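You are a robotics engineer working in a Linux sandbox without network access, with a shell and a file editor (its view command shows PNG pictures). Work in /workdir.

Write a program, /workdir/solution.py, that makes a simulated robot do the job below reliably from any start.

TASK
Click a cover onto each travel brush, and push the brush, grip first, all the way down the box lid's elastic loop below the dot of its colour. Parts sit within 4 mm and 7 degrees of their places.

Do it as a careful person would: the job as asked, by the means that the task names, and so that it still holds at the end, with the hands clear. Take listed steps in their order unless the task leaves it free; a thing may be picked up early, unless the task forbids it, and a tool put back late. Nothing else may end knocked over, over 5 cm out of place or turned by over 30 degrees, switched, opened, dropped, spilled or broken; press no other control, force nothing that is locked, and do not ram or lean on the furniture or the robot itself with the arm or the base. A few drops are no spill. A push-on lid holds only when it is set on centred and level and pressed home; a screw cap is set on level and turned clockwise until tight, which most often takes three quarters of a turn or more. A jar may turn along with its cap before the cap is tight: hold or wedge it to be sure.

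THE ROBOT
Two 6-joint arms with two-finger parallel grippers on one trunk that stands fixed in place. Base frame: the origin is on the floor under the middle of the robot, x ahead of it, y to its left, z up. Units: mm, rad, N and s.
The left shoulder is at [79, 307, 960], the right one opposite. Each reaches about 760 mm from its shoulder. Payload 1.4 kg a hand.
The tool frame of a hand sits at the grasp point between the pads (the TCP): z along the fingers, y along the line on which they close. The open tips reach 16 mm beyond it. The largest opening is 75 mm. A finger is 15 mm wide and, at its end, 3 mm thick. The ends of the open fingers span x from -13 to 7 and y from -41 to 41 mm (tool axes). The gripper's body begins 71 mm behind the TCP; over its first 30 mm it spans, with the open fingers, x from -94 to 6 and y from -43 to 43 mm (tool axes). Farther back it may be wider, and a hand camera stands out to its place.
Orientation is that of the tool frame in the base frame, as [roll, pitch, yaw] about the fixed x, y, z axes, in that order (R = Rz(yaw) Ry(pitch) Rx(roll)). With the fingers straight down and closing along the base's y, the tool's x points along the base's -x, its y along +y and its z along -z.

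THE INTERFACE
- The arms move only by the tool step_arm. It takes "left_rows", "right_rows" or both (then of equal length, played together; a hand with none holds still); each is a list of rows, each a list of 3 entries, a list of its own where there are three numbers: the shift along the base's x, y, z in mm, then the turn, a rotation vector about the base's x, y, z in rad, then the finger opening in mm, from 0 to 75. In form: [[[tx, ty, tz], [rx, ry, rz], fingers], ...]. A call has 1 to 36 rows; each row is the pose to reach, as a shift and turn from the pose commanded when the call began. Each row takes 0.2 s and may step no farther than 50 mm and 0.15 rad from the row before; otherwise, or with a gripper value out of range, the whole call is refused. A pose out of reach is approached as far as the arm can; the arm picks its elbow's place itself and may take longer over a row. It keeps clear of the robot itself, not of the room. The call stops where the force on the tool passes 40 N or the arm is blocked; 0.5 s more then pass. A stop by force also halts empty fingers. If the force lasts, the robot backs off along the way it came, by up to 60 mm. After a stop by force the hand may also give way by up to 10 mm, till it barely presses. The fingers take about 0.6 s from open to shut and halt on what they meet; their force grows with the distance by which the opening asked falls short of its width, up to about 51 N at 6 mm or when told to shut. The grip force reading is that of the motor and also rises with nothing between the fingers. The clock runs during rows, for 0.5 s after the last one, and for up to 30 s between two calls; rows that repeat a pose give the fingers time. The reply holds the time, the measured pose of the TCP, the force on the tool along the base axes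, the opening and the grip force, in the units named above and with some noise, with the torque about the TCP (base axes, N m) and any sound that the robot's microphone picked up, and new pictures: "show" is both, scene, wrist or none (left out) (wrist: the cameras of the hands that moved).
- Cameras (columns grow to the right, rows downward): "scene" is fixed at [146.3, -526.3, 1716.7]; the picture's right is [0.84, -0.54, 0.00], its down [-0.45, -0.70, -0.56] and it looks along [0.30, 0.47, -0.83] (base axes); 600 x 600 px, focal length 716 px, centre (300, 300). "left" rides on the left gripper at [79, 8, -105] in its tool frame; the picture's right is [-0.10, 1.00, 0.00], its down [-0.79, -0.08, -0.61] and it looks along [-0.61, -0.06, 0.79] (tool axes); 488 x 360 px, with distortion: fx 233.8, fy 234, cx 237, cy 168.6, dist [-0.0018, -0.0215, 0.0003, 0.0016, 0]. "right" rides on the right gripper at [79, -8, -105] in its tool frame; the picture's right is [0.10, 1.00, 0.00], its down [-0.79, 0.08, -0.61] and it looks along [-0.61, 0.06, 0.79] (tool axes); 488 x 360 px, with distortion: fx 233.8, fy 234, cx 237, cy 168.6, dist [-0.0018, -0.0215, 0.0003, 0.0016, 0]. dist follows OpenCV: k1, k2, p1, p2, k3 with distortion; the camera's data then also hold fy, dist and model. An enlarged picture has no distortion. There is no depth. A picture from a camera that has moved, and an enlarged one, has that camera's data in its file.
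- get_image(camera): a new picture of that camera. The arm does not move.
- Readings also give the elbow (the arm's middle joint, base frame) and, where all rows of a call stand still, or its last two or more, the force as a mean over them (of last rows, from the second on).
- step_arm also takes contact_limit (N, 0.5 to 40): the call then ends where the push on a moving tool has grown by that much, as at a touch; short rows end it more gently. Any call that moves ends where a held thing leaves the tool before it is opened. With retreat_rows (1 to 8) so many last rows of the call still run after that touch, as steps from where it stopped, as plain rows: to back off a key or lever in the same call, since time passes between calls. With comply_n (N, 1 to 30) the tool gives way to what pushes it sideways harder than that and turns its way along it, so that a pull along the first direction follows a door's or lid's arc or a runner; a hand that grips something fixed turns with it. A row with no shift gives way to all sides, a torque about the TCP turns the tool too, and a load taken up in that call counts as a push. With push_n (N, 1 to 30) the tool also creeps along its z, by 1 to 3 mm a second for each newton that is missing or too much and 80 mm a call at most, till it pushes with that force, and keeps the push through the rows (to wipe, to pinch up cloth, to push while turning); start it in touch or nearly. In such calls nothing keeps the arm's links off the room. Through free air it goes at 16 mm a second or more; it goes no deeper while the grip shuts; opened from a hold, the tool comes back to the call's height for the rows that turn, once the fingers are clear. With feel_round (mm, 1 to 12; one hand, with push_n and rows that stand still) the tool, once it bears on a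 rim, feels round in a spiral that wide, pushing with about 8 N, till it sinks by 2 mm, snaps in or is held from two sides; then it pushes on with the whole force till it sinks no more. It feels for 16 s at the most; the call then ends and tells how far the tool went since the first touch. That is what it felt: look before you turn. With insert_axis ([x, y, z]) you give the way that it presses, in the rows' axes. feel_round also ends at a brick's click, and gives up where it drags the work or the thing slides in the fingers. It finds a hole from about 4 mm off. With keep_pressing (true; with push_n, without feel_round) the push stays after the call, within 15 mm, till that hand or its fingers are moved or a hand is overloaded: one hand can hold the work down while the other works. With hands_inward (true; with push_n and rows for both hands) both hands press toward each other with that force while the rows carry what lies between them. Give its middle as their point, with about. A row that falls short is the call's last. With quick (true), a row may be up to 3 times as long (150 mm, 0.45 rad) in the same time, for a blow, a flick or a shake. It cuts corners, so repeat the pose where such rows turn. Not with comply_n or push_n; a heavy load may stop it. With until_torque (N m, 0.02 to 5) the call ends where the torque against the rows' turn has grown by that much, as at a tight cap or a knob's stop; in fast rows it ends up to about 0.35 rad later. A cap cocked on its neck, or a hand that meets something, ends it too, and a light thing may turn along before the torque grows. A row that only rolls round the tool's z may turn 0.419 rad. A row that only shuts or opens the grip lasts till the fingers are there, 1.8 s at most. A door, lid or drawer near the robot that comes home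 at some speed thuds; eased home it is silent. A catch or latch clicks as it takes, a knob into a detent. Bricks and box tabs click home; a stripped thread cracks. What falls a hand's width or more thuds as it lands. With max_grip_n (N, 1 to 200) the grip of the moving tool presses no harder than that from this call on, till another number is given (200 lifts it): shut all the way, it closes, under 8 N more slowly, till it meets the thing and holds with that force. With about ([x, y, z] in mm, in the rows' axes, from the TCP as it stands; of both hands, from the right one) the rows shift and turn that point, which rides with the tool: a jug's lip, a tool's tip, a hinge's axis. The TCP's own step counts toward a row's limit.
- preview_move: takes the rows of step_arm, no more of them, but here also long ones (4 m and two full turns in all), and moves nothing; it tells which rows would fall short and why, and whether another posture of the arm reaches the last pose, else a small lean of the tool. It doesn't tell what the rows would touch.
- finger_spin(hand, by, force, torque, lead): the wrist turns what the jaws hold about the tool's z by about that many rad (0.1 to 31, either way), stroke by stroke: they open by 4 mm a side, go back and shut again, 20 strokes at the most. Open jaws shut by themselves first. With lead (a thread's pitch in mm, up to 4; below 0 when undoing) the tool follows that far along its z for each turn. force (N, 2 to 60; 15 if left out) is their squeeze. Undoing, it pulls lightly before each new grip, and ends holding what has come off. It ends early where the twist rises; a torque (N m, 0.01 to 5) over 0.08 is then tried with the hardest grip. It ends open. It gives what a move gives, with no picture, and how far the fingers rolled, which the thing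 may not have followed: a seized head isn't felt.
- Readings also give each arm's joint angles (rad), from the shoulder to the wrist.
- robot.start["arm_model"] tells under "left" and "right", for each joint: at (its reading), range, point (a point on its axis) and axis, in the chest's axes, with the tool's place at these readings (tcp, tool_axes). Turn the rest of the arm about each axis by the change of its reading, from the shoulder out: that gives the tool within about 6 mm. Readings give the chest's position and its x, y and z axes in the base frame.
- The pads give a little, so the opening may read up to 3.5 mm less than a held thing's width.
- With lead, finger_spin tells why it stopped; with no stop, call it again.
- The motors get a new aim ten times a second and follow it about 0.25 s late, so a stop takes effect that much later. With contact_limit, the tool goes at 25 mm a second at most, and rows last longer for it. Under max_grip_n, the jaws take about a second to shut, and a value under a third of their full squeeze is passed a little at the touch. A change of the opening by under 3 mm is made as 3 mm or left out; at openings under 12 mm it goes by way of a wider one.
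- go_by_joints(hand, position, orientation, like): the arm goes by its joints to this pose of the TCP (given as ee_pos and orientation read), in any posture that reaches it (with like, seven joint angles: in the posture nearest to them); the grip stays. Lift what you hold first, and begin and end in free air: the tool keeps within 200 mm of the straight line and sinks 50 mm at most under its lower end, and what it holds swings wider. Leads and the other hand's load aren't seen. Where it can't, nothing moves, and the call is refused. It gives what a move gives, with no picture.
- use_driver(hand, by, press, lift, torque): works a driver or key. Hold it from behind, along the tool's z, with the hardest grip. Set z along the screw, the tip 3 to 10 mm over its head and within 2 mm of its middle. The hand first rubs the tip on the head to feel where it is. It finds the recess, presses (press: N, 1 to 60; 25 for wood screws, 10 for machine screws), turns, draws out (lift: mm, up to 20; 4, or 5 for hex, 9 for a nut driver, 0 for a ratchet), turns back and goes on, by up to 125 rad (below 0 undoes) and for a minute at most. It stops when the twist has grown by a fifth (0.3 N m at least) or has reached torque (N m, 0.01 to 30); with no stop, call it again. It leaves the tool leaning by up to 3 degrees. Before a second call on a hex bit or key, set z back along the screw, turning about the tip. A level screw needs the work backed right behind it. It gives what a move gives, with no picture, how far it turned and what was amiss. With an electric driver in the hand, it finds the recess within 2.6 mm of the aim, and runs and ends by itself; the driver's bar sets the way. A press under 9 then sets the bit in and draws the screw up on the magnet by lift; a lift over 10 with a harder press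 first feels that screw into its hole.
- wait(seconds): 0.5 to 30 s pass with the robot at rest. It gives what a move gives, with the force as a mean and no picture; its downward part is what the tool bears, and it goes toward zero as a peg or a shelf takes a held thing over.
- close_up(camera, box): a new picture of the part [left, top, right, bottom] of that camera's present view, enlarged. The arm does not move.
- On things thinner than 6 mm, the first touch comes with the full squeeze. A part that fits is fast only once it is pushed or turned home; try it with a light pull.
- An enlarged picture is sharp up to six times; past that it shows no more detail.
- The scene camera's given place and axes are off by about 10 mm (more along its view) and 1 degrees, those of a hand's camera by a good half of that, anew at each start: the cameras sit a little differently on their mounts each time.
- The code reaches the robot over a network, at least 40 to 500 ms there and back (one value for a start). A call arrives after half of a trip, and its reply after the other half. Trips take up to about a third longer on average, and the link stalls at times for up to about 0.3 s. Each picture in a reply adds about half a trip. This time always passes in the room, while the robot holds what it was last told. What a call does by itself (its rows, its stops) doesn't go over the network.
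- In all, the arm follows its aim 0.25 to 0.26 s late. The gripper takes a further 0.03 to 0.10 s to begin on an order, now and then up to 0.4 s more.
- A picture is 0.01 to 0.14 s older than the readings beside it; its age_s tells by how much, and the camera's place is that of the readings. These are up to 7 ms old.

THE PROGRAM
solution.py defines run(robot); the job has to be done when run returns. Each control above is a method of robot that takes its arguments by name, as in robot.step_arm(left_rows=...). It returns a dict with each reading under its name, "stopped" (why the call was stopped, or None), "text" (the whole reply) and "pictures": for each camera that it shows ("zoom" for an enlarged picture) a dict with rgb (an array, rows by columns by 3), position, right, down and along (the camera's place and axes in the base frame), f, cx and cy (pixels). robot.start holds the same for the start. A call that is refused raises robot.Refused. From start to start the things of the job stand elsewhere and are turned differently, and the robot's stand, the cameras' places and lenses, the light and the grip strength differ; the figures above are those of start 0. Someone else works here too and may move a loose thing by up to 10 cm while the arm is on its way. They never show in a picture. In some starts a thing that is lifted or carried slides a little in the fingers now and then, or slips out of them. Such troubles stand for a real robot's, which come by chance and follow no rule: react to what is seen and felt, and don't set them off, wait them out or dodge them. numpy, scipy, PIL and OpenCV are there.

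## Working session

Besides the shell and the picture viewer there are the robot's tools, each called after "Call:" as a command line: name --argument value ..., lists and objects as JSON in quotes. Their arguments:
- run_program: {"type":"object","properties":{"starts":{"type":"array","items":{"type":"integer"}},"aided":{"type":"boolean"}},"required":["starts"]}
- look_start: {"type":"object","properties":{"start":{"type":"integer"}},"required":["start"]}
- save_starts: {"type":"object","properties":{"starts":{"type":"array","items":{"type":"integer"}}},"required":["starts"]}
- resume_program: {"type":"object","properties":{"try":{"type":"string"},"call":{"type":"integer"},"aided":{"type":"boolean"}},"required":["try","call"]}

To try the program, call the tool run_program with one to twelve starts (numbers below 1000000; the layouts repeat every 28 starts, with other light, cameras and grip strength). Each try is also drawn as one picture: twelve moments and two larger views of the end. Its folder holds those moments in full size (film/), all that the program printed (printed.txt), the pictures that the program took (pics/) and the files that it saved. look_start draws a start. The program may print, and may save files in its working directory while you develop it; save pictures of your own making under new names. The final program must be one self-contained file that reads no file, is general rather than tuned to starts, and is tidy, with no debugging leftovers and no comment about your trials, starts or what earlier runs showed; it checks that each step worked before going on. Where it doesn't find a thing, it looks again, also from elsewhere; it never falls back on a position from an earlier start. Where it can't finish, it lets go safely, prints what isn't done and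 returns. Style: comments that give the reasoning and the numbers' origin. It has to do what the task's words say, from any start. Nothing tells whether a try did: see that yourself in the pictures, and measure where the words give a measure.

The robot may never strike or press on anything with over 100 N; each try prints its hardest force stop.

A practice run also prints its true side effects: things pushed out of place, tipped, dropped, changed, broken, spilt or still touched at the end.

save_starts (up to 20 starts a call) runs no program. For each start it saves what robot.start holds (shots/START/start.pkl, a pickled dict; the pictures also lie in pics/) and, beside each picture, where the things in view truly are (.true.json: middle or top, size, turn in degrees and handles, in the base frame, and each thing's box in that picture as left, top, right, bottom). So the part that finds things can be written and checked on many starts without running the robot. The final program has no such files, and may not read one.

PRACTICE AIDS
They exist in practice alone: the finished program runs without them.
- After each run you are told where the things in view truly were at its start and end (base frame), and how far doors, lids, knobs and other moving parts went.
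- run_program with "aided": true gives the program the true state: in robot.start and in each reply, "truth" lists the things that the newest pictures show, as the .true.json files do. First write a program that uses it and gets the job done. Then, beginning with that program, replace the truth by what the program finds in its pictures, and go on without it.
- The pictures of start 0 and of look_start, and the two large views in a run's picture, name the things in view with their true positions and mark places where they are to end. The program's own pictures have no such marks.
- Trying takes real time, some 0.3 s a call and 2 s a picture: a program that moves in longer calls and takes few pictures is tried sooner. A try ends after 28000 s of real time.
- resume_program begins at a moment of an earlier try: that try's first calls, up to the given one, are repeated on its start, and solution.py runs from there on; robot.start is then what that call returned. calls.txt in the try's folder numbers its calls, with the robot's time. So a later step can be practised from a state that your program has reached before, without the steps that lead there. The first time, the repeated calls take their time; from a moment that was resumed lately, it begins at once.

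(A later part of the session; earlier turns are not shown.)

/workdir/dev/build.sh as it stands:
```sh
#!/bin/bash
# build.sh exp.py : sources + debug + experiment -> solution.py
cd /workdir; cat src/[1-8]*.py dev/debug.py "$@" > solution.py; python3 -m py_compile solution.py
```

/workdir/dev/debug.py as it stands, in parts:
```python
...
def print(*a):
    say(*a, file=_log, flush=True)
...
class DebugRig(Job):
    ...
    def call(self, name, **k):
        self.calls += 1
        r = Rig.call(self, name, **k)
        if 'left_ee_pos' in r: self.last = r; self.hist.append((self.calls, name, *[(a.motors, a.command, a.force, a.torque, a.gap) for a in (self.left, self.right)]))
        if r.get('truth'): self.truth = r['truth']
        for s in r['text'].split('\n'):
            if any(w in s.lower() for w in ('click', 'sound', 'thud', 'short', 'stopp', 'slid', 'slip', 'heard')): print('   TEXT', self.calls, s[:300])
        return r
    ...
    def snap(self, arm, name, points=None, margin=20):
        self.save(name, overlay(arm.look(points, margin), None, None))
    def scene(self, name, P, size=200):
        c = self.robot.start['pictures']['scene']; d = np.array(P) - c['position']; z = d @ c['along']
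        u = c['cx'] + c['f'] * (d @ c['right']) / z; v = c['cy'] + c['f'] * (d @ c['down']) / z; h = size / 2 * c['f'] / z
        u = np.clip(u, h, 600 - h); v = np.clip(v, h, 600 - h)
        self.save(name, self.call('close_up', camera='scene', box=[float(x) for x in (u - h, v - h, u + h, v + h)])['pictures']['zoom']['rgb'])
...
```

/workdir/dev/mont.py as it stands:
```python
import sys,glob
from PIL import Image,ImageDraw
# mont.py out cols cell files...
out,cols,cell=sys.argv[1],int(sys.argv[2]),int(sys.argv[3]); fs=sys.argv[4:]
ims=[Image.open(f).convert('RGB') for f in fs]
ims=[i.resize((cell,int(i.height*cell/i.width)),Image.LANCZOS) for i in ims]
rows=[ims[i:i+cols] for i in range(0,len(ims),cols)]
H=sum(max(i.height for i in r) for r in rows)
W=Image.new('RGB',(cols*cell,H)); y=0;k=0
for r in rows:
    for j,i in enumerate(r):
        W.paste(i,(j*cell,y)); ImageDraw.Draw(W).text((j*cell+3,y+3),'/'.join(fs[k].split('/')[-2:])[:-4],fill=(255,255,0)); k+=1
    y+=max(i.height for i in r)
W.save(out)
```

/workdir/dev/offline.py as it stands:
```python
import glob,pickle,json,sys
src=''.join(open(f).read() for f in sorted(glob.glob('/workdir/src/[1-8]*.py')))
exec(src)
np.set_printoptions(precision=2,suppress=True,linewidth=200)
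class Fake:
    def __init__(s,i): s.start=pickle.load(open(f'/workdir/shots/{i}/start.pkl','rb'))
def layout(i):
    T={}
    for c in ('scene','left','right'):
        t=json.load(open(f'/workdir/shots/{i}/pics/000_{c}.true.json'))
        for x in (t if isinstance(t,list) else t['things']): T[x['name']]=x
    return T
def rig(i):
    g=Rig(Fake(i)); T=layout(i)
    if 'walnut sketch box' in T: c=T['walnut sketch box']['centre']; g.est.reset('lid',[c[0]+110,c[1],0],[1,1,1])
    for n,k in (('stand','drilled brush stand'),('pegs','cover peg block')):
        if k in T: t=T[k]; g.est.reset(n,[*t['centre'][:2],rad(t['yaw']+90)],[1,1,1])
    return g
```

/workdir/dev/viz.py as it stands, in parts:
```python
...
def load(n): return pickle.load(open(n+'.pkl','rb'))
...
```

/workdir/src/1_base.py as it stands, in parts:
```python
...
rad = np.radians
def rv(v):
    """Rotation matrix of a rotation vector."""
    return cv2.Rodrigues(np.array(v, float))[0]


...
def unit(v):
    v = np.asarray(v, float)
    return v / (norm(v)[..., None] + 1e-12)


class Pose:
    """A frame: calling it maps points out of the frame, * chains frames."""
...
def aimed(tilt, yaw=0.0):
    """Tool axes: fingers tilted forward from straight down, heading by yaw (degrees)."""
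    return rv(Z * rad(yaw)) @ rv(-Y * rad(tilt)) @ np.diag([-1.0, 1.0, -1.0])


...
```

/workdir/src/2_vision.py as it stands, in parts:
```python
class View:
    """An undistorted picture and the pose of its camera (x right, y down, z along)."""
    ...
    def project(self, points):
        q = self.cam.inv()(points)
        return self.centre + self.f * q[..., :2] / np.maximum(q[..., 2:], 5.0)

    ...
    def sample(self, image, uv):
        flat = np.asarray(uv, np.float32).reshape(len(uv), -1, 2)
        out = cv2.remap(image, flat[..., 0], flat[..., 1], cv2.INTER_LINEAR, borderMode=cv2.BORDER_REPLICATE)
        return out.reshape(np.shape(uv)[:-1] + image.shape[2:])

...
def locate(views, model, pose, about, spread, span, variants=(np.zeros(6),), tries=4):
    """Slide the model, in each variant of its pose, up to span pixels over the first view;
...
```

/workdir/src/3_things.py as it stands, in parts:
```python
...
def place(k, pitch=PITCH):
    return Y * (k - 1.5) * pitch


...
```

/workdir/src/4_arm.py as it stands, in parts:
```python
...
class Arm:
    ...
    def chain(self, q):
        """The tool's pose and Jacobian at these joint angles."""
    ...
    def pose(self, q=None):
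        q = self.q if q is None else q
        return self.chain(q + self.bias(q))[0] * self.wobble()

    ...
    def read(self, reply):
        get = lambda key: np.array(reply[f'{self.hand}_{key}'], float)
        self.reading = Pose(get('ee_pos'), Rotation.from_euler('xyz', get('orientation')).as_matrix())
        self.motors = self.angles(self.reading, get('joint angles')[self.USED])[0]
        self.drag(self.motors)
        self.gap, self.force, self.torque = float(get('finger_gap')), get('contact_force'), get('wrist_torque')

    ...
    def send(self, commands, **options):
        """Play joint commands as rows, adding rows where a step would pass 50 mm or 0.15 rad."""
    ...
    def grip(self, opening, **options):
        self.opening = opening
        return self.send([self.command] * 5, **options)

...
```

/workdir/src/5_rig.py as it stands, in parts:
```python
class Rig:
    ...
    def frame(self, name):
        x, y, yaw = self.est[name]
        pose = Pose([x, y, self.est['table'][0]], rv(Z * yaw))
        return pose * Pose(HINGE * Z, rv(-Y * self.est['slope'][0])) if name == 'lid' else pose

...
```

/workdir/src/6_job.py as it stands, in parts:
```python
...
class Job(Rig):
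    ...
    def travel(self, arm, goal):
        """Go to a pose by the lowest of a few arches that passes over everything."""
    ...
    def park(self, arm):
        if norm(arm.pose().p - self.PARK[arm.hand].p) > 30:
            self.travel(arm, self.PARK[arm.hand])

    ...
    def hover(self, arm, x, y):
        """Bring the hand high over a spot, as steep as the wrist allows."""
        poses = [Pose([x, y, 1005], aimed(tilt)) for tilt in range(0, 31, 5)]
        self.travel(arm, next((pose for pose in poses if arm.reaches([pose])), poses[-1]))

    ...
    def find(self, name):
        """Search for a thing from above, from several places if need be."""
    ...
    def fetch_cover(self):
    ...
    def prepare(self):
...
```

```bash
cd /workdir && cat > /tmp/a.py <<'E'
exec(open('/workdir/dev/offline.py').read())
np.set_printoptions(precision=1)
for run in ('runs/016_start5','runs/016_start27'):
    hist,sights,start=pickle.load(open(run+'/hist.pkl','rb'))
    class F: pass
    F.start=start; g=Rig(F)
    for i,a in ((2,g.left),(3,g.right)):
        A=[];B=[]
        for n in range(1,len(hist)-1):
            q,_,F_,T,gap=hist[n][i]; c=hist[n+1][i][1]
            A.append(1000*(c-q)); B.append(1000*(a.chain(q)[1].T@np.r_[F_,1000*T])/a.STIFFNESS)
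        A=np.array(A);B=np.array(B)
        print(run,a.hand,'slope',np.round([np.polyfit(A[:,j],B[:,j],1)[0] for j in range(6)],2).tolist(),'sd lead',A.std(0),'mean err',(A-B).mean(0),'sd err',(A-B).std(0), 'sum',(A+B).std(0))
E
python3 /tmp/a.py; grep -o "right_mean[^\\]*" -r runs/016_start5/calls.txt | head -2; head -c 600 runs/016_start5/calls.txt
```

```text
runs/016_start5 left slope [0.34, -0.07, -0.86, -2.8, -0.46, -0.44] sd lead [ 5.5 17.2 15.  15.9 16.2 10.4] mean err [ -7.5 -10.   17.3  62.8  16.3  -9.1] sd err [ 5.2 19.5 28.2 81.4 26.  15.4] sum [ 8.2 17.3  4.6 61.5 13.8  6.9]
runs/016_start5 right slope [-0.29, 0.06, -0.93, 0.38, -0.12, -0.22] sd lead [ 5.6 19.8 16.8 20.7 14.1 10. ] mean err [-2.5 -1.8  4.7 21.7 -3.3 -3.2] sd err [ 8.1 21.1 33.2 97.7 20.2 14.9] sum [  5.4  23.3   7.  101.   17.7  11.6]
runs/016_start27 left slope [-0.82, -0.4, -0.91, -1.09, -1.06, -0.3] sd lead [ 6.7 18.3 14.  19.6 17.3  9. ] mean err [ -5.6 -11.4  19.7  73.2  15.3 -11.7] sd err [12.8 27.4 27.  73.8 40.1 12.2] sum [ 4.  14.6  3.9 61.4 18.4  7.3]
runs/016_start27 right slope [-0.25, 0.05, -0.9, 0.03, -0.06, -0.34] sd lead [ 7.5 19.9 16.6 18.8 13.1 10.6] mean err [-2.8 -5.3  3.  15.5  1.8 -3. ] sd err [10.1 21.3 32.6 97.1 20.7 15.5] sum [ 6.8 23.   7.8 97.4 19.7  9.4]
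1 4.4 s step_arm
2 4.5 s close_up
3 4.9 s close_up
4 5.1 s close_up
5 8.4 s step_arm
6 8.6 s close_up
7 8.9 s close_up
8 9.1 s close_up
9 11.4 s step_arm
10 13.0 s step_arm
11 13.1 s close_up
12 13.4 s close_up
13 17.8 s step_arm
14 19.8 s step_arm
15 19.9 s close_up
16 20.2 s close_up
17 24.4 s step_arm
18 24.5 s close_up
19 24.8 s close_up
20 29.0 s step_arm
21 29.2 s close_up
22 29.6 s close_up
23 36.5 s step_arm
24 36.6 s close_up
25 38.5 s step_arm
26 38.6 s close_up
27 39.0 s close_up
28 41.2 s step_arm
29 42.4 s step_arm
30 44.3 s step_arm
31 46.1 s step_arm
32 48.4 s step_arm
33 50.6 s
```

```bash
cd /workdir && cat > dev/e5.py <<'E'
def run(robot):
    g = DebugRig(robot); R = g.right
    g.prepare()
    for name in ('stand','pegs','lid'):
        g.park(R if name == 'stand' else g.left); g.find(name)
    def wiggle(tag):
        out=[]
        for s in (1,-1):
            R.send([R.command + s*np.array([.05,.08,.08,.08,.08,.08])*k for k in (.3,.6,1,1,1)]); out.append(R.command-R.motors)
        say(tag,'centre',(500*(out[0]+out[1])).round(1),'band',(500*(out[0]-out[1])).round(1))
    g.hover(R,300,-280); wiggle('before')
    r=robot.preview_move(right_rows=[[[0,0,0],[0,0,0],75]]); say(r['text'][:300])
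    r=g.call('step_arm',right_rows=[[[0,10*k,-4*k],[0,0,0.02*k],75] for k in range(1,6)])
    q=R.motors; p=R.reading; j=list(r['right_joint angles']); t=r['clock']
    r=g.call('go_by_joints',hand='right',position=p.p.tolist(),orientation=Rotation.from_matrix(p.R).as_euler('xyz').tolist(),like=j)
    say(r['text'][:200].replace('\n','|'), r['clock']-t, 'moved', 1000*(R.motors-q)); R.command=q; wiggle('after')
    for spot in ([330,-300,900],[400,-130,930],[380,-10,900],[470,-330,880]):
        g.fetch_cover(); g.travel(R,Pose(spot,aimed(30,10))); R.load=None; R.grip(30); g.park(R); g.call('wait',seconds=3)
    g.travel(R,Pose([280,-420,1005],aimed(10)))
    g.scene('drop',[400,-150,780],700); g.hover(R,280,-200); R.grip(75); g.snap(R,'R'); g.travel(R,Pose([280,-420,1005],aimed(10)))
E
dev/build.sh dev/e5.py
```

```text
(no output)
```

Call:
run_program --starts '[0]'

```text
start 0: the program ran to its end; ended at 217 s after 109 calls; force stops 0; side effects: none; picture: runs/017_start0/film.png
truly, at the start (base frame, mm): walnut sketch box middle [440.0, -140.0, 760.0], turned -90.0 degrees; red travel brush middle [471.0, 75.0, 798.0], turned -80.0 degrees; yellow travel brush middle [456.0, 154.0, 799.0], turned -80.0 degrees; green travel brush middle [478.0, 36.0, 800.0], turned -80.0 degrees; blue travel brush middle [463.0, 114.0, 801.0], turned -80.0 degrees; brass travel cover middle [488.0, -292.0, 798.0], turned -95.0 degrees; brass travel cover middle [485.0, -332.0, 798.0], turned -95.0 degrees; brass travel cover middle [481.0, -372.0, 798.0], turned -95.0 degrees; brass travel cover middle [477.0, -412.0, 798.0], turned -95.0 degrees; label middle [666.0, 445.0, 815.0], turned -90.0 degrees; drilled brush stand middle [467.0, 95.0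, 757.0], turned -80.0 degrees; cover peg block middle [483.0, -352.0, 759.0], turned -95.0 degrees; teal mailer right front ear middle [527.0, 690.0, 741.0], turned to -0.0 degrees (shut 90.0, open 0.0); teal mailer right inner wall middle [610.0, 623.0, 741.0], turned to 0.0 degrees (shut 90.0, open 0.0)
truly, at the end (base frame, mm): walnut sketch box middle [440.0, -140.0, 760.0], turned -90.0 degrees; red travel brush middle [471.0, 75.0, 798.0], turned -80.0 degrees; yellow travel brush middle [456.0, 154.0, 799.0], turned -80.0 degrees; green travel brush middle [478.0, 36.0, 800.0], turned -80.0 degrees; blue travel brush middle [463.0, 114.0, 801.0], turned -80.0 degrees; brass travel cover middle [383.0, -291.0, 746.0], turned -81.0 degrees; brass travel cover middle [454.0, -114.0, 752.0], turned -63.0 degrees; brass travel cover middle [419.0, -7.0, 746.0], turned -80.0 degrees; brass travel cover middle [484.0, -356.0, 764.0], turned 82.0 degrees; cover peg block middle [476.0, -351.0, 759.0], turned -95.0 degrees; drilled brush stand middle [467.0, 95.0, 757.0], turned -80.0 degrees; blue brush loop middle [582.0, -191.0, 795.0], slid to -0.0 (shut 0.0, open 3.0)
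truly, parts that move: teal mailer right front ear turns from 90 (shut) to 0 (open) degrees: -0 at the start, -0 to -0 on the way, -0 at the end; teal mailer right inner wall turns from 90 (shut) to 0 (open) degrees: 0 at the start, 0 to 0 on the way, 0 at the end; red brush loop slides from 0 (shut) to 3 (open) mm: -0 at the start, -0 to -0 on the way, -0 at the end; blue brush loop slides from 0 (shut) to 3 (open) mm: -0 at the start, -0 to -0 on the way, -0 at the end; green brush loop slides from 0 (shut) to 3 (open) mm: -0 at the start, -0 to -0 on the way, -0 at the end; yellow brush loop slides from 0 (shut) to 3 (open) mm: -0 at the start, -0 to -0 on the way, -0 at the end; walnut box lid turns from 0 (shut) to 145 (open) degrees: 145 at the start, 145 to 145 on the way, 145 at the end; third toggle clip turns from 0 (shut) to 115 (open) degrees: 115 at the start, 115 to 115 on the way, 115 at the end
before centre [-3.   1.  -5.4  0.8 -1.5 -4.2] band [ 9.4 18.5 16.  15.6 19.9 14.2]
every row is in reach
clock: 38.8|left_ee_pos: [266.0, 382.6, 1013.8]|left_orientation: [3.14, 0.119, -2.971]|left_contact_force: [4.0, -0.4, 2.5]|left_wrist_torque: [0.05, 0.06, 0.06]|left_finger_gap: 74.9|left_gripper_fo 0.8999999999999986 moved [-0.84 -0.51  0.12 -3.33  2.9   4.09]
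after centre [-3.9 -2.2 -1.   0.3 -1.1 -3.5] band [ 8.8 16.5 13.5 19.6 20.9 14.6]
```

```bash
cd /workdir && grep TEXT runs/017*/log.txt; python3 dev/mont.py /tmp/m.png 2 700 runs/017*/*drop.jpg runs/017*/*_R.jpg
```

```text
   TEXT 42 heard: thud
   TEXT 60 heard: thud
   TEXT 78 heard: thud
```

View /tmp/m.png

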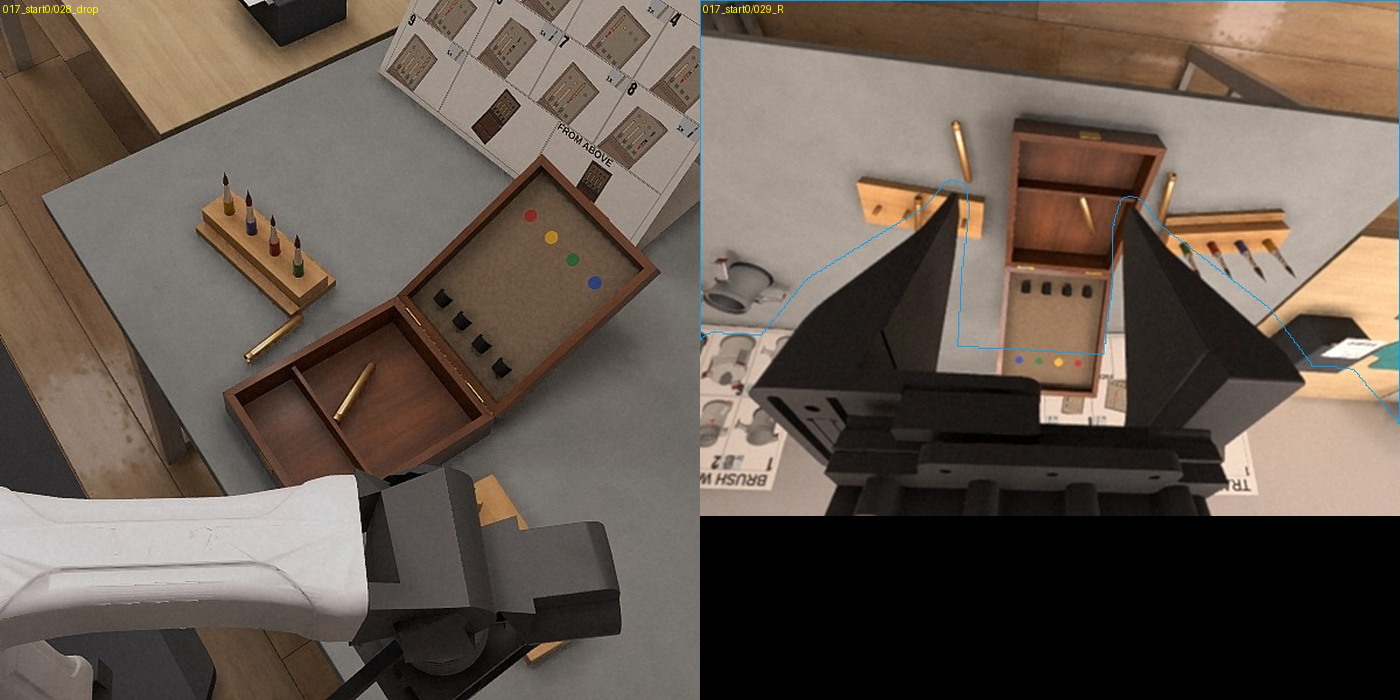

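```bash
cd /workdir
cat > /tmp/a.py <<'E'
exec(open('/workdir/dev/offline.py').read())
def load(f):
    vs,p,R,cov,sc=pickle.load(open(f,'rb')); d,cp,cR,free,q=vs[0]; v=View(d,Pose(cp,cR)); v.free=free; return v,Pose(p,R)
def scene(i):
    p=pickle.load(open(f'shots/{i}/start.pkl','rb'))['pictures']['scene']; return View(p,Pose(p['position'],np.c_[p['right'],p['down'],p['along']]))
tiles=[]
for i in (0,17):
    v=scene(i); g=rig(i); f=locate([v],draw_lid,g.frame('lid'),[90,0,0],[20]*3+[.03]*3,30); P=f.pose*Pose(R=rv(Y*rad(35))); print(f.score)
    for z in (0,-40):
        y,x=np.meshgrid(np.arange(150,-150,-1.),np.arange(40,-340,-1.)); im=v.sample(v.rgb,v.project(P(np.stack([x,y,0*x+z],-1)))).copy()
        for xx in range(0,-341,-20): im[min(40-xx,379),:(30 if xx%100==0 else 12)]=(0,255,0)
        tiles.append(im)
v,P=load(sorted(glob.glob('runs/015_start0/*_pegs.pkl'))[-1]); row=[]
for k in (1,2):
    foot=P(place(k)); side=unit(np.cross(Z,v.cam.p-foot)); s,h=np.meshgrid(np.arange(-15,15,1/6),np.arange(380)/-6+70)
    im=v.sample(v.rgb,v.project(foot+s[...,None]*side+h[...,None]*Z)).copy()
    for hh in range(10,70,10): im[(70-hh)*6,:20]=(255,0,0)
    tiles.append(im)
cv2.imwrite('/tmp/m.png',np.hstack(tiles)[...,::-1])
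E
python3 /tmp/a.py
```

```text
0.9116317687093266
0.7873972995184073
```

View /tmp/m.png

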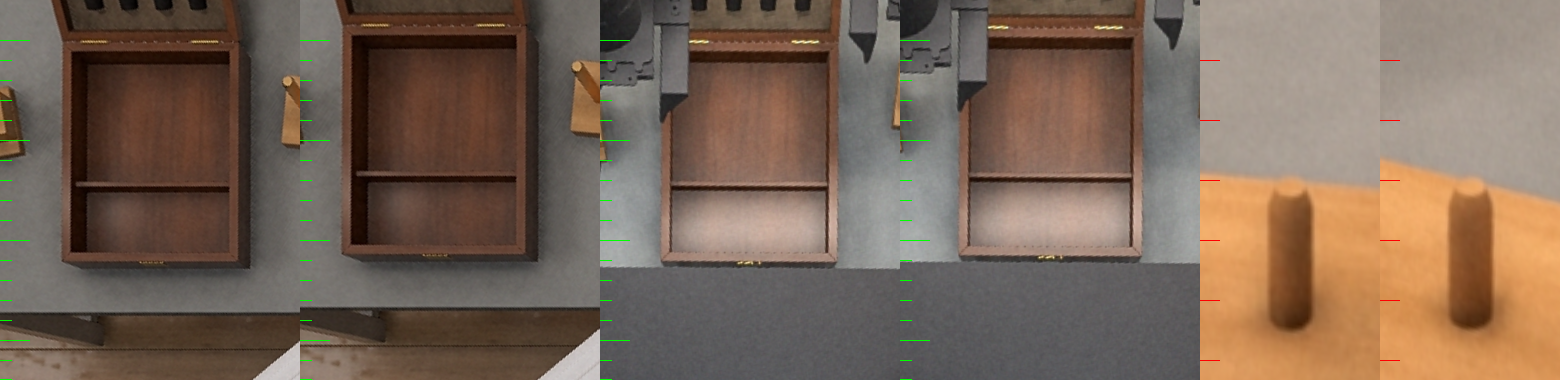

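```bash
cd /workdir && wc -l src/*.py dev/*.py && cat dev/build.sh
```

```text
    67 src/1_base.py
   214 src/2_vision.py
    95 src/3_things.py
   294 src/4_arm.py
   100 src/5_rig.py
   400 src/6_job.py
    39 dev/base0.py
    78 dev/common.py
    69 dev/debug.py
    12 dev/e1.py
    51 dev/e2.py
    45 dev/e3.py
    14 dev/e4.py
    20 dev/e5.py
    48 dev/fitgeo.py
    25 dev/fric.py
    25 dev/geo.py
    33 dev/kin.py
    14 dev/mont.py
   124 dev/motion.py
    13 dev/odd.py
    18 dev/offline.py
    37 dev/play.py
     5 dev/res.py
   148 dev/vision.py
     8 dev/viz.py
  1996 total
#!/bin/bash
# build.sh exp.py : sources + debug + experiment -> solution.py
cd /workdir; cat src/[1-8]*.py dev/debug.py "$@" > solution.py; python3 -m py_compile solution.py
```

```bash
cd /workdir && cat src/1_base.py src/2_vision.py src/3_things.py
```

```text
import cv2
import numpy as np
from scipy.spatial.transform import Rotation

X, Y, Z = np.eye(3)
rad = np.radians


def rv(v):
    """Rotation matrix of a rotation vector."""
    return cv2.Rodrigues(np.array(v, float))[0]


def log(R):
    return Rotation.from_matrix(R).as_rotvec()


def norm(v):
    return np.linalg.norm(v, axis=-1)


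def unit(v):
    v = np.asarray(v, float)
    return v / (norm(v)[..., None] + 1e-12)


class Pose:
    """A frame: calling it maps points out of the frame, * chains frames."""

    def __init__(self, p=(0, 0, 0), R=None):
        self.p = np.array(p, float)
        self.R = np.eye(3) if R is None else np.array(R, float)

    def __call__(self, points):
        return np.asarray(points, float) @ self.R.T + self.p

    def __mul__(self, other):
        return Pose(self(other.p), self.R @ other.R)

    def __add__(self, shift):
        return Pose(self.p + shift, self.R)

    def inv(self):
        return Pose(-self.R.T @ self.p, self.R.T)

    def moved(self, d, centre):
        """Turned by d[3:] about centre, then shifted by d[:3]."""
        R = rv(d[3:])
        return Pose(centre + d[:3] + R @ (self.p - centre), R @ self.R)

    def minus(self, other, about=(0, 0, 0)):
        """Shift of the point `about`, and turn, that lead from the other frame to this one."""
        return np.r_[self(about) - other(about), log(self.R @ other.R.T)]

    def toward(self, other, share):
        return self.moved(other.minus(self) * share, self.p)


def aimed(tilt, yaw=0.0):
    """Tool axes: fingers tilted forward from straight down, heading by yaw (degrees)."""
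    return rv(Z * rad(yaw)) @ rv(-Y * rad(tilt)) @ np.diag([-1.0, 1.0, -1.0])


class Trouble(Exception):
    """A step did not come out as it should."""


class View:
    """An undistorted picture and the pose of its camera (x right, y down, z along)."""

    def __init__(self, picture, cam):
        self.rgb, self.f, self.cam = picture['rgb'], picture['f'], cam
        self.centre = np.array([picture['cx'], picture['cy']]) - 0.5
        self.size = np.array(self.rgb.shape[1::-1])
        # Brightness and two colour contrasts, scaled by the picture's own light.
        im = self.rgb.astype(np.float32)
        r, g, b = cv2.split(im / max(np.percentile(im.mean(2), 75), 20.0))
        self.tones = cv2.merge([(r + g + b) / 3, 1.2 * (r - g), 1.2 * ((r + g) / 2 - b)])
        self.free = np.ones(r.shape, np.uint8)

    def project(self, points):
        q = self.cam.inv()(points)
        return self.centre + self.f * q[..., :2] / np.maximum(q[..., 2:], 5.0)

    def ray(self, uv):
        xy = (np.asarray(uv, float) - self.centre) / self.f
        return unit(np.concatenate([xy, np.ones_like(xy[..., :1])], -1) @ self.cam.R.T)

    def sample(self, image, uv):
        flat = np.asarray(uv, np.float32).reshape(len(uv), -1, 2)
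        out = cv2.remap(image, flat[..., 0], flat[..., 1], cv2.INTER_LINEAR, borderMode=cv2.BORDER_REPLICATE)
        return out.reshape(np.shape(uv)[:-1] + image.shape[2:])

    def sees(self, uv):
        i = np.clip(np.round(uv), 0, self.size - 1).astype(int)
        return np.all((uv > 2) & (uv < self.size - 3), -1) & (self.free[i[..., 1], i[..., 0]] > 0)

    def hide(self, points, margin=4):
        """Leave out what lies behind the convex body with these corners."""
        hull = cv2.convexHull(np.clip(self.project(points), -9000, 9000).astype(np.int32))
        cv2.fillConvexPoly(self.free, hull, 0)
        cv2.polylines(self.free, [hull], True, 0, 2 * margin + 1)

    def edge_maps(self):
        """How much of an edge lies near each fourth pixel, for eight directions."""
        soft = cv2.GaussianBlur(self.tones, (0, 0), 1.3)
        gx, gy = cv2.Sobel(soft, -1, 1, 0) / 8, cv2.Sobel(soft, -1, 0, 1) / 8
        xx, xy, yy = (gx * gx).sum(2), (gx * gy).sum(2), (gy * gy).sum(2)
        strength = np.clip((np.sqrt(xx + yy) - 0.006) / 0.02, 0, 1) * self.free
        twice = np.arctan2(2 * xy, xx - yy)
        maps = []
        for k in range(8):
            e = (strength * np.maximum(np.cos(twice - k * np.pi / 4), 0) ** 2).astype(np.float32)
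            e = cv2.GaussianBlur(cv2.dilate(e, np.ones((5, 5))), (0, 0), 1.5)
            maps.append((e - 0.7 * cv2.blur(e, (31, 31)))[::4, ::4])
        return np.array(maps)


class Sketch:
    """Points along a thing's edges as seen from an eye, in the thing's own frame."""

    def __init__(self, eye):
        self.eye, self.points, self.tangents, self.tags, self.solids, self.rods = eye, [], [], [], [], []

    def add(self, points, tangents, tag):
        self.points.append(points)
        self.tangents.append(np.broadcast_to(tangents, points.shape))
        self.tags += [tag] * len(points)

    def line(self, a, b, tag='', step=3.0):
        a, b = np.array(a, float), np.array(b, float)
        n = max(1, round(norm(b - a) / step))
        self.add(a + np.outer((np.arange(n) + 0.5) / n, b - a), unit(b - a), tag)

    def path(self, corners, tag='', step=3.0):
        for a, b in zip(corners, corners[1:]):
            self.line(a, b, tag, step)

    def arc(self, centre, e1, e2, radius, tag='', span=np.pi, n=12):
        """The arc that reaches `span` to either side of the direction e2."""
        t = (span * (2 * (np.arange(n) + 0.5) / n - 1))[:, None]
        self.add(centre + radius * (np.sin(t) * e1 + np.cos(t) * e2), np.cos(t) * e1 - np.sin(t) * e2, tag)

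    def solid(self, low, high):
        self.solids.append((np.array(low, float), np.array(high, float)))

    def block(self, x, y, low, high):
        self.solid((-x, -y, low), (x, y, high))
        corners = [(-x, -y), (x, -y), (x, y), (-x, y), (-x, -y)]
        self.path([(*c, high) for c in corners], 'block', 5)
        for c in corners[:4]:
            self.line((*c, low), (*c, high), 'block', 5)

    def rod(self, foot, profile, tag, rings=(), step=3.0):
        """A turned part along z: profile is (height, radius) pairs, rings are (height, radius,
        facing) of end faces, of which the half that shows in the outline is drawn."""
        foot, profile = np.array(foot, float), np.array(profile, float)
        side = unit(np.cross(Z, self.eye - foot))
        front = np.cross(side, Z)
        for (h0, r0), (h1, r1) in zip(profile, profile[1:]):
            if h1 - h0 > 1.5:
                for k in (-1, 1):
                    self.line(foot + h0 * Z + k * r0 * side, foot + h1 * Z + k * r1 * side, tag, step)
        for h, r, facing in rings:
            shows = facing * ((self.eye - foot)[2] - h) > 0
            self.arc(foot + h * Z, side, -front if shows else front, r, tag + '.', 0.3 * np.pi, round(15 / step))
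        self.rods.append((foot, profile))

    def visible(self):
        points = np.concatenate(self.points)
        far, d = norm(points - self.eye), unit(points - self.eye) + 1e-9
        shown = np.ones(len(points), bool)
        for low, high in self.solids:
            t0, t1 = (low + 0.3 - self.eye) / d, (high - 0.3 - self.eye) / d
            enter, leave = np.minimum(t0, t1).max(1), np.maximum(t0, t1).min(1)
            shown &= ~((enter < leave) & (enter < far - 0.5) & (leave > 0))
        for foot, profile in self.rods:
            w = self.eye - foot
            t = -(d[:, :2] @ w[:2]) / (d[:, :2] ** 2).sum(1)
            q = w + t[:, None] * d
            radius = np.interp(q[:, 2], *profile.T, left=-9, right=-9)
            shown &= ~((norm(q[:, :2]) < radius + 0.7) & (t < far - 8))
        return points[shown], np.concatenate(self.tangents)[shown], np.array(self.tags)[shown]


def trace(view, model, pose):
    """The model's edge points that the view shows: points, pixels, picture normals, tags."""
    sketch = Sketch(pose.inv()(view.cam.p))
    model(sketch)
    points, tangents, tags = sketch.visible()
    uv = view.project(pose(points))
    t = unit(view.project(pose(points + 0.5 * tangents)) - uv)
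    ok = view.sees(uv) & (view.cam.inv()(pose(points))[:, 2] > 20)
    return points[ok], uv[ok], np.c_[-t[ok, 1], t[ok, 0]], tags[ok]


def seek(view, uv, normals, reach):
    """For each point, the offset along its normal of the best edge within reach, and its strength."""
    k = int(np.ceil(reach)) + 3
    across, along = np.arange(-k, k + 1), np.arange(-3, 4, 1.5)
    tangents = np.c_[normals[:, 1], -normals[:, 0]]
    grid = (uv[:, None, None] + across[:, None, None] * normals[:, None, None]
            + along[:, None] * tangents[:, None, None])
    p = view.sample(view.tones, grid).mean(2)
    g = norm(p[:, 4:] + 1.5 * p[:, 3:-1] - 1.5 * p[:, 1:-3] - p[:, :-4]) / 2.5
    mid = g[:, 1:-1]
    worth = ((mid >= g[:, :-2]) & (mid >= g[:, 2:])) * np.sqrt(np.minimum(mid, 0.25))
    worth *= np.exp(-0.5 * (across[3:-3] / (0.8 * reach)) ** 2)
    best = worth.argmax(1)
    a, b, c = (g[np.arange(len(g)), best + j] for j in range(3))
    return across[3:-3][best] + np.clip(0.5 * (a - c) / np.minimum(a - 2 * b + c, -1e-6), -0.5, 0.5), b * worth.any(1)


class Fit:
    """A model laid on pictures: pose, covariance, and for each edge point how well it was met."""

    def __init__(self, pose, cov, hits, tags):
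        self.pose, self.cov, self.hits, self.tags = pose, cov, hits, tags
        self.score = hits.sum() / (len(hits) + 20)  # a few points prove little

    def share(self, tag):
        """The share of the points with this tag that lie on edges, and their number."""
        hits = self.hits[self.tags == tag]
        return (hits.mean() if len(hits) else 0.0), len(hits)


def refine(views, model, pose, about, spread, prior=None, reaches=(10, 7, 5, 3, 2, 2)):
    """Robust least squares on the distances to the nearest edges, in a narrowing search.
    spread is the covariance, or six deviations, of the prior pose at the model's point `about`."""
    prior, spread = prior or pose, np.array(spread, float)
    stiff = np.linalg.inv(spread) if spread.ndim == 2 else np.diag(spread ** -2)
    for reach in reaches:
        found = []
        for view in views:
            points, uv, normals, tags = trace(view, model, pose)
            if len(points):
                offset, strength = seek(view, uv, normals, reach)
                weight = np.clip((strength - 0.02) / 0.06, 0, 1)  # grain stays under 0.02
                found.append((view, points, normals, (uv * normals).sum(1) + offset, weight, tags))
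        if not found:
            return Fit(prior, np.linalg.inv(stiff), np.zeros(0), np.array([], str))
        for _ in range(4):
            H, b, hits = stiff.copy(), stiff @ prior.minus(pose, about), []
            for view, points, normals, goal, weight, _ in found:
                world = pose(points)
                q = view.cam.inv()(world)
                z = q[:, 2:]
                G = (view.f / z * np.c_[normals, -(normals * q[:, :2]).sum(1, keepdims=True) / z]) @ view.cam.R.T
                J = np.c_[G, np.cross(world - pose(about), G)]
                miss = goal - (view.project(world) * normals).sum(1)
                w = weight / (1 + (miss / (0.3 * reach)) ** 2) ** 2 / 4  # as if 2 px each: they err together
                H += J.T @ (J * w[:, None])
                b += J.T @ (w * miss)
                hits.append(weight * np.exp(-0.5 * (miss / 1.2) ** 2))
            pose = pose.moved(np.linalg.solve(H, b), pose(about))
    return Fit(pose, np.linalg.inv(H), np.concatenate(hits), np.concatenate([f[5] for f in found]))


def locate(views, model, pose, about, spread, span, variants=(np.zeros(6),), tries=4):
    """Slide the model, in each variant of its pose, up to span pixels over the first view;
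    refine the best matches and return the best fit."""
    view, k = views[0], int(span / 4) + 1
    maps = np.pad(view.edge_maps(), ((0, 0), (k, k + 1), (k, k + 1)))
    matches = []
    for d in variants:
        variant = pose.moved(d, pose(about))
        _, uv, normals, _ = trace(view, model, variant)
        direction = np.round(np.arctan2(normals[:, 1], normals[:, 0]) / (np.pi / 8)).astype(int) % 8
        votes = np.zeros((2 * k + 1, 2 * k + 1), np.float32)
        for a, (i, j) in zip(direction, np.round(uv / 4).astype(int)):
            votes += maps[a, j:j + 2 * k + 1, i:i + 2 * k + 1] / (len(uv) + 20)
        for j, i in zip(*np.nonzero((votes == cv2.dilate(votes, np.ones((7, 7)))) & (votes > 0))):
            matches.append((votes[j, i], variant, 4.0 * np.array([i - k, j - k])))
    starts = [pose]
    for _, variant, shift in sorted(matches, key=lambda m: -m[0])[:tries]:
        uv = view.project(variant(about))
        swing = np.cross(view.ray(uv), view.ray(uv + shift))
        starts.append(variant.moved(np.r_[0, 0, 0, swing], view.cam.p))
    return max((refine(views, model, s, about, spread, pose) for s in starts), key=lambda f: f.score)


# Sizes in mm, measured in enlarged pictures. Stand and peg block have z up from the table and
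# their row along y. The lid has x from the hinge to the dots, y to the left, z out of its open face.
PITCH, LOOP_PITCH = 40.0, 34.0
COVER, RADIUS = 80.0, 5.85
PEG_FOOT, STAND_FOOT, STAND_TOP = 18.0, 12.0, 34.0
GRIP, BRUSH = 44.0, 95.0
FLOOR, WALL, LOOP_MOUTH, DOT = -13.4, 8.1, 42.1, 164.5
HINGE = 40.0
COVER_PROFILE = [(0, RADIUS), (76.5, RADIUS), (COVER, 4.0)]
GRIP_PROFILE = [(0, 3.6), (8.2, RADIUS), (GRIP, RADIUS)]
BRUSH_PROFILE = GRIP_PROFILE + [(GRIP + 0.1, 4.6), (50, 4.6), (52, 4.0), (56, 4.0), (72.5, 2.7), (77, 3.2), (95, 0.1)]
COVERED_PROFILE = GRIP_PROFILE + [(GRIP + h, r) for h, r in COVER_PROFILE[1:]]
LENGTH = {'cover': COVER, 'covered': GRIP + COVER, 'brush': BRUSH}
TIP = np.array([0.0, 0.0, 13.2])


def place(k, pitch=PITCH):
    return Y * (k - 1.5) * pitch


def cut(profile, low, high=999):
    h, r = np.array(profile).T
    ends = np.clip([low, high], h[0], h[-1])
    return [(x, np.interp(x, h, r)) for x in [ends[0], *h[(h > ends[0]) & (h < ends[1])], ends[1]]]


def draw_fingers(sketch, gap):
    for k in (-1, 1):
        y = k * gap / 2
        sketch.path([(6, y, 13.2), (-4.75, y, 13.2), (-19.2, y, -2.8)], step=1)
        sketch.line((6, y + k * 3.36, 11.7), (6, y + k * 6.42, -5.8), step=1)
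        sketch.line((6, y + k * 0.8, 14), (6, y + k * 2.2, 14), step=0.3)


def hand_bodies(gap):
    """Convex bodies that hold the hand, in its tool frame."""
    bodies = [[(x, y, z) for x in (-94, 7) for y in (-75, 75) for z in (-62, -100)]]
    rings = [(14.2, -5, 3.4), (-6, -23, 6.7), (-25, -55, 17), (-44, -75, 27), (-64, -90, 27)]
    for k in (-1, 1):
        for pair in zip(rings, rings[1:]):
            bodies.append([(x, k * (gap / 2 + t), z) for z, back, thick in pair for x in (6.5, back) for t in (0, thick)])
    return bodies


def draw_lid(sketch):
    w, near, far, rim = 88.0, -0.6, 218.6, 8.7
    sketch.path([(near, -w, 0), (far, -w, 0), (far, w, 0), (near, w, 0)], 'rim', 8)
    x0, x1, y = near + rim, far - rim, w - rim
    sketch.path([(x0, -y, 0), (x1, -y, 0), (x1, y, 0), (x0, y, 0), (x0, -y, 0)], 'rim', 8)
    sketch.solid((near, -w, -24), (x0, w, 0))
    sketch.solid((near, -w, -24), (far, -y, 0))
    sketch.solid((near, y, -24), (far, w, 0))
    for k in range(4):
        at = place(k, LOOP_PITCH)
        sketch.arc(at + [DOT, 0, FLOOR], X, Y, 6.35, 'dot', n=16)
        at = at - 9.5 * Z
        sketch.arc(at + LOOP_MOUTH * X, Y, Z, 8.5, 'loop', 0.38 * np.pi, 8)
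        sketch.arc(at + 28 * X, Y, Z, 8.2, 'loop', 0.3 * np.pi, 6)
        side = unit(np.cross(X, sketch.eye - at))
        for s in (-8.2, 8.2):
            sketch.line(at + 29 * X + s * side, at + 38 * X + s * side, 'loop', 2.5)


def draw_part(sketch, kind, low=0.0):
    if kind == 'cover':
        sketch.rod((0, 0, 0), COVER_PROFILE, 'cover', [(0, RADIUS, -1), (COVER, 4.0, 1)], 1.5)
    elif kind == 'brush':
        sketch.rod((0, 0, 0), cut(BRUSH_PROFILE, low), 'brush', step=1.5)
    else:
        sketch.rod((0, 0, 0), cut(COVERED_PROFILE, low, GRIP), 'grip', [] if low else [(0, 3.6, -1)], 1.5)
        sketch.rod(GRIP * Z, COVER_PROFILE, 'cover', [(COVER, 4.0, 1)], 1.5)
        side = unit(np.cross(Z, sketch.eye))
        sketch.arc(GRIP * Z, side, np.cross(side, Z), RADIUS, 'seam', 0.3 * np.pi, 10)


def draw_pegs(sketch, holds):
    sketch.block(34.8, 84.7, 0, 17.2)
    for k, what in enumerate(holds):
        if what:
            sketch.rod(place(k) + PEG_FOOT * Z, COVER_PROFILE, f'part{k}', [(COVER, 4.0, 1)])


def draw_stand(sketch, holds):
    sketch.block(34.9, 85.1, 0, 11.4)
    sketch.block(21.9, 85.0, 11.4, STAND_TOP)
    for k, what in enumerate(holds):
        foot = place(k) + STAND_FOOT * Z
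        if what == 'brush':
            sketch.rod(foot, cut(BRUSH_PROFILE, STAND_TOP - STAND_FOOT), f'part{k}')
        elif what:
            sketch.rod(foot, cut(COVERED_PROFILE, STAND_TOP - STAND_FOOT), f'part{k}')
        else:
            sketch.arc(place(k) + STAND_TOP * Z, X, Y, 6.5, f'hole{k}')
```

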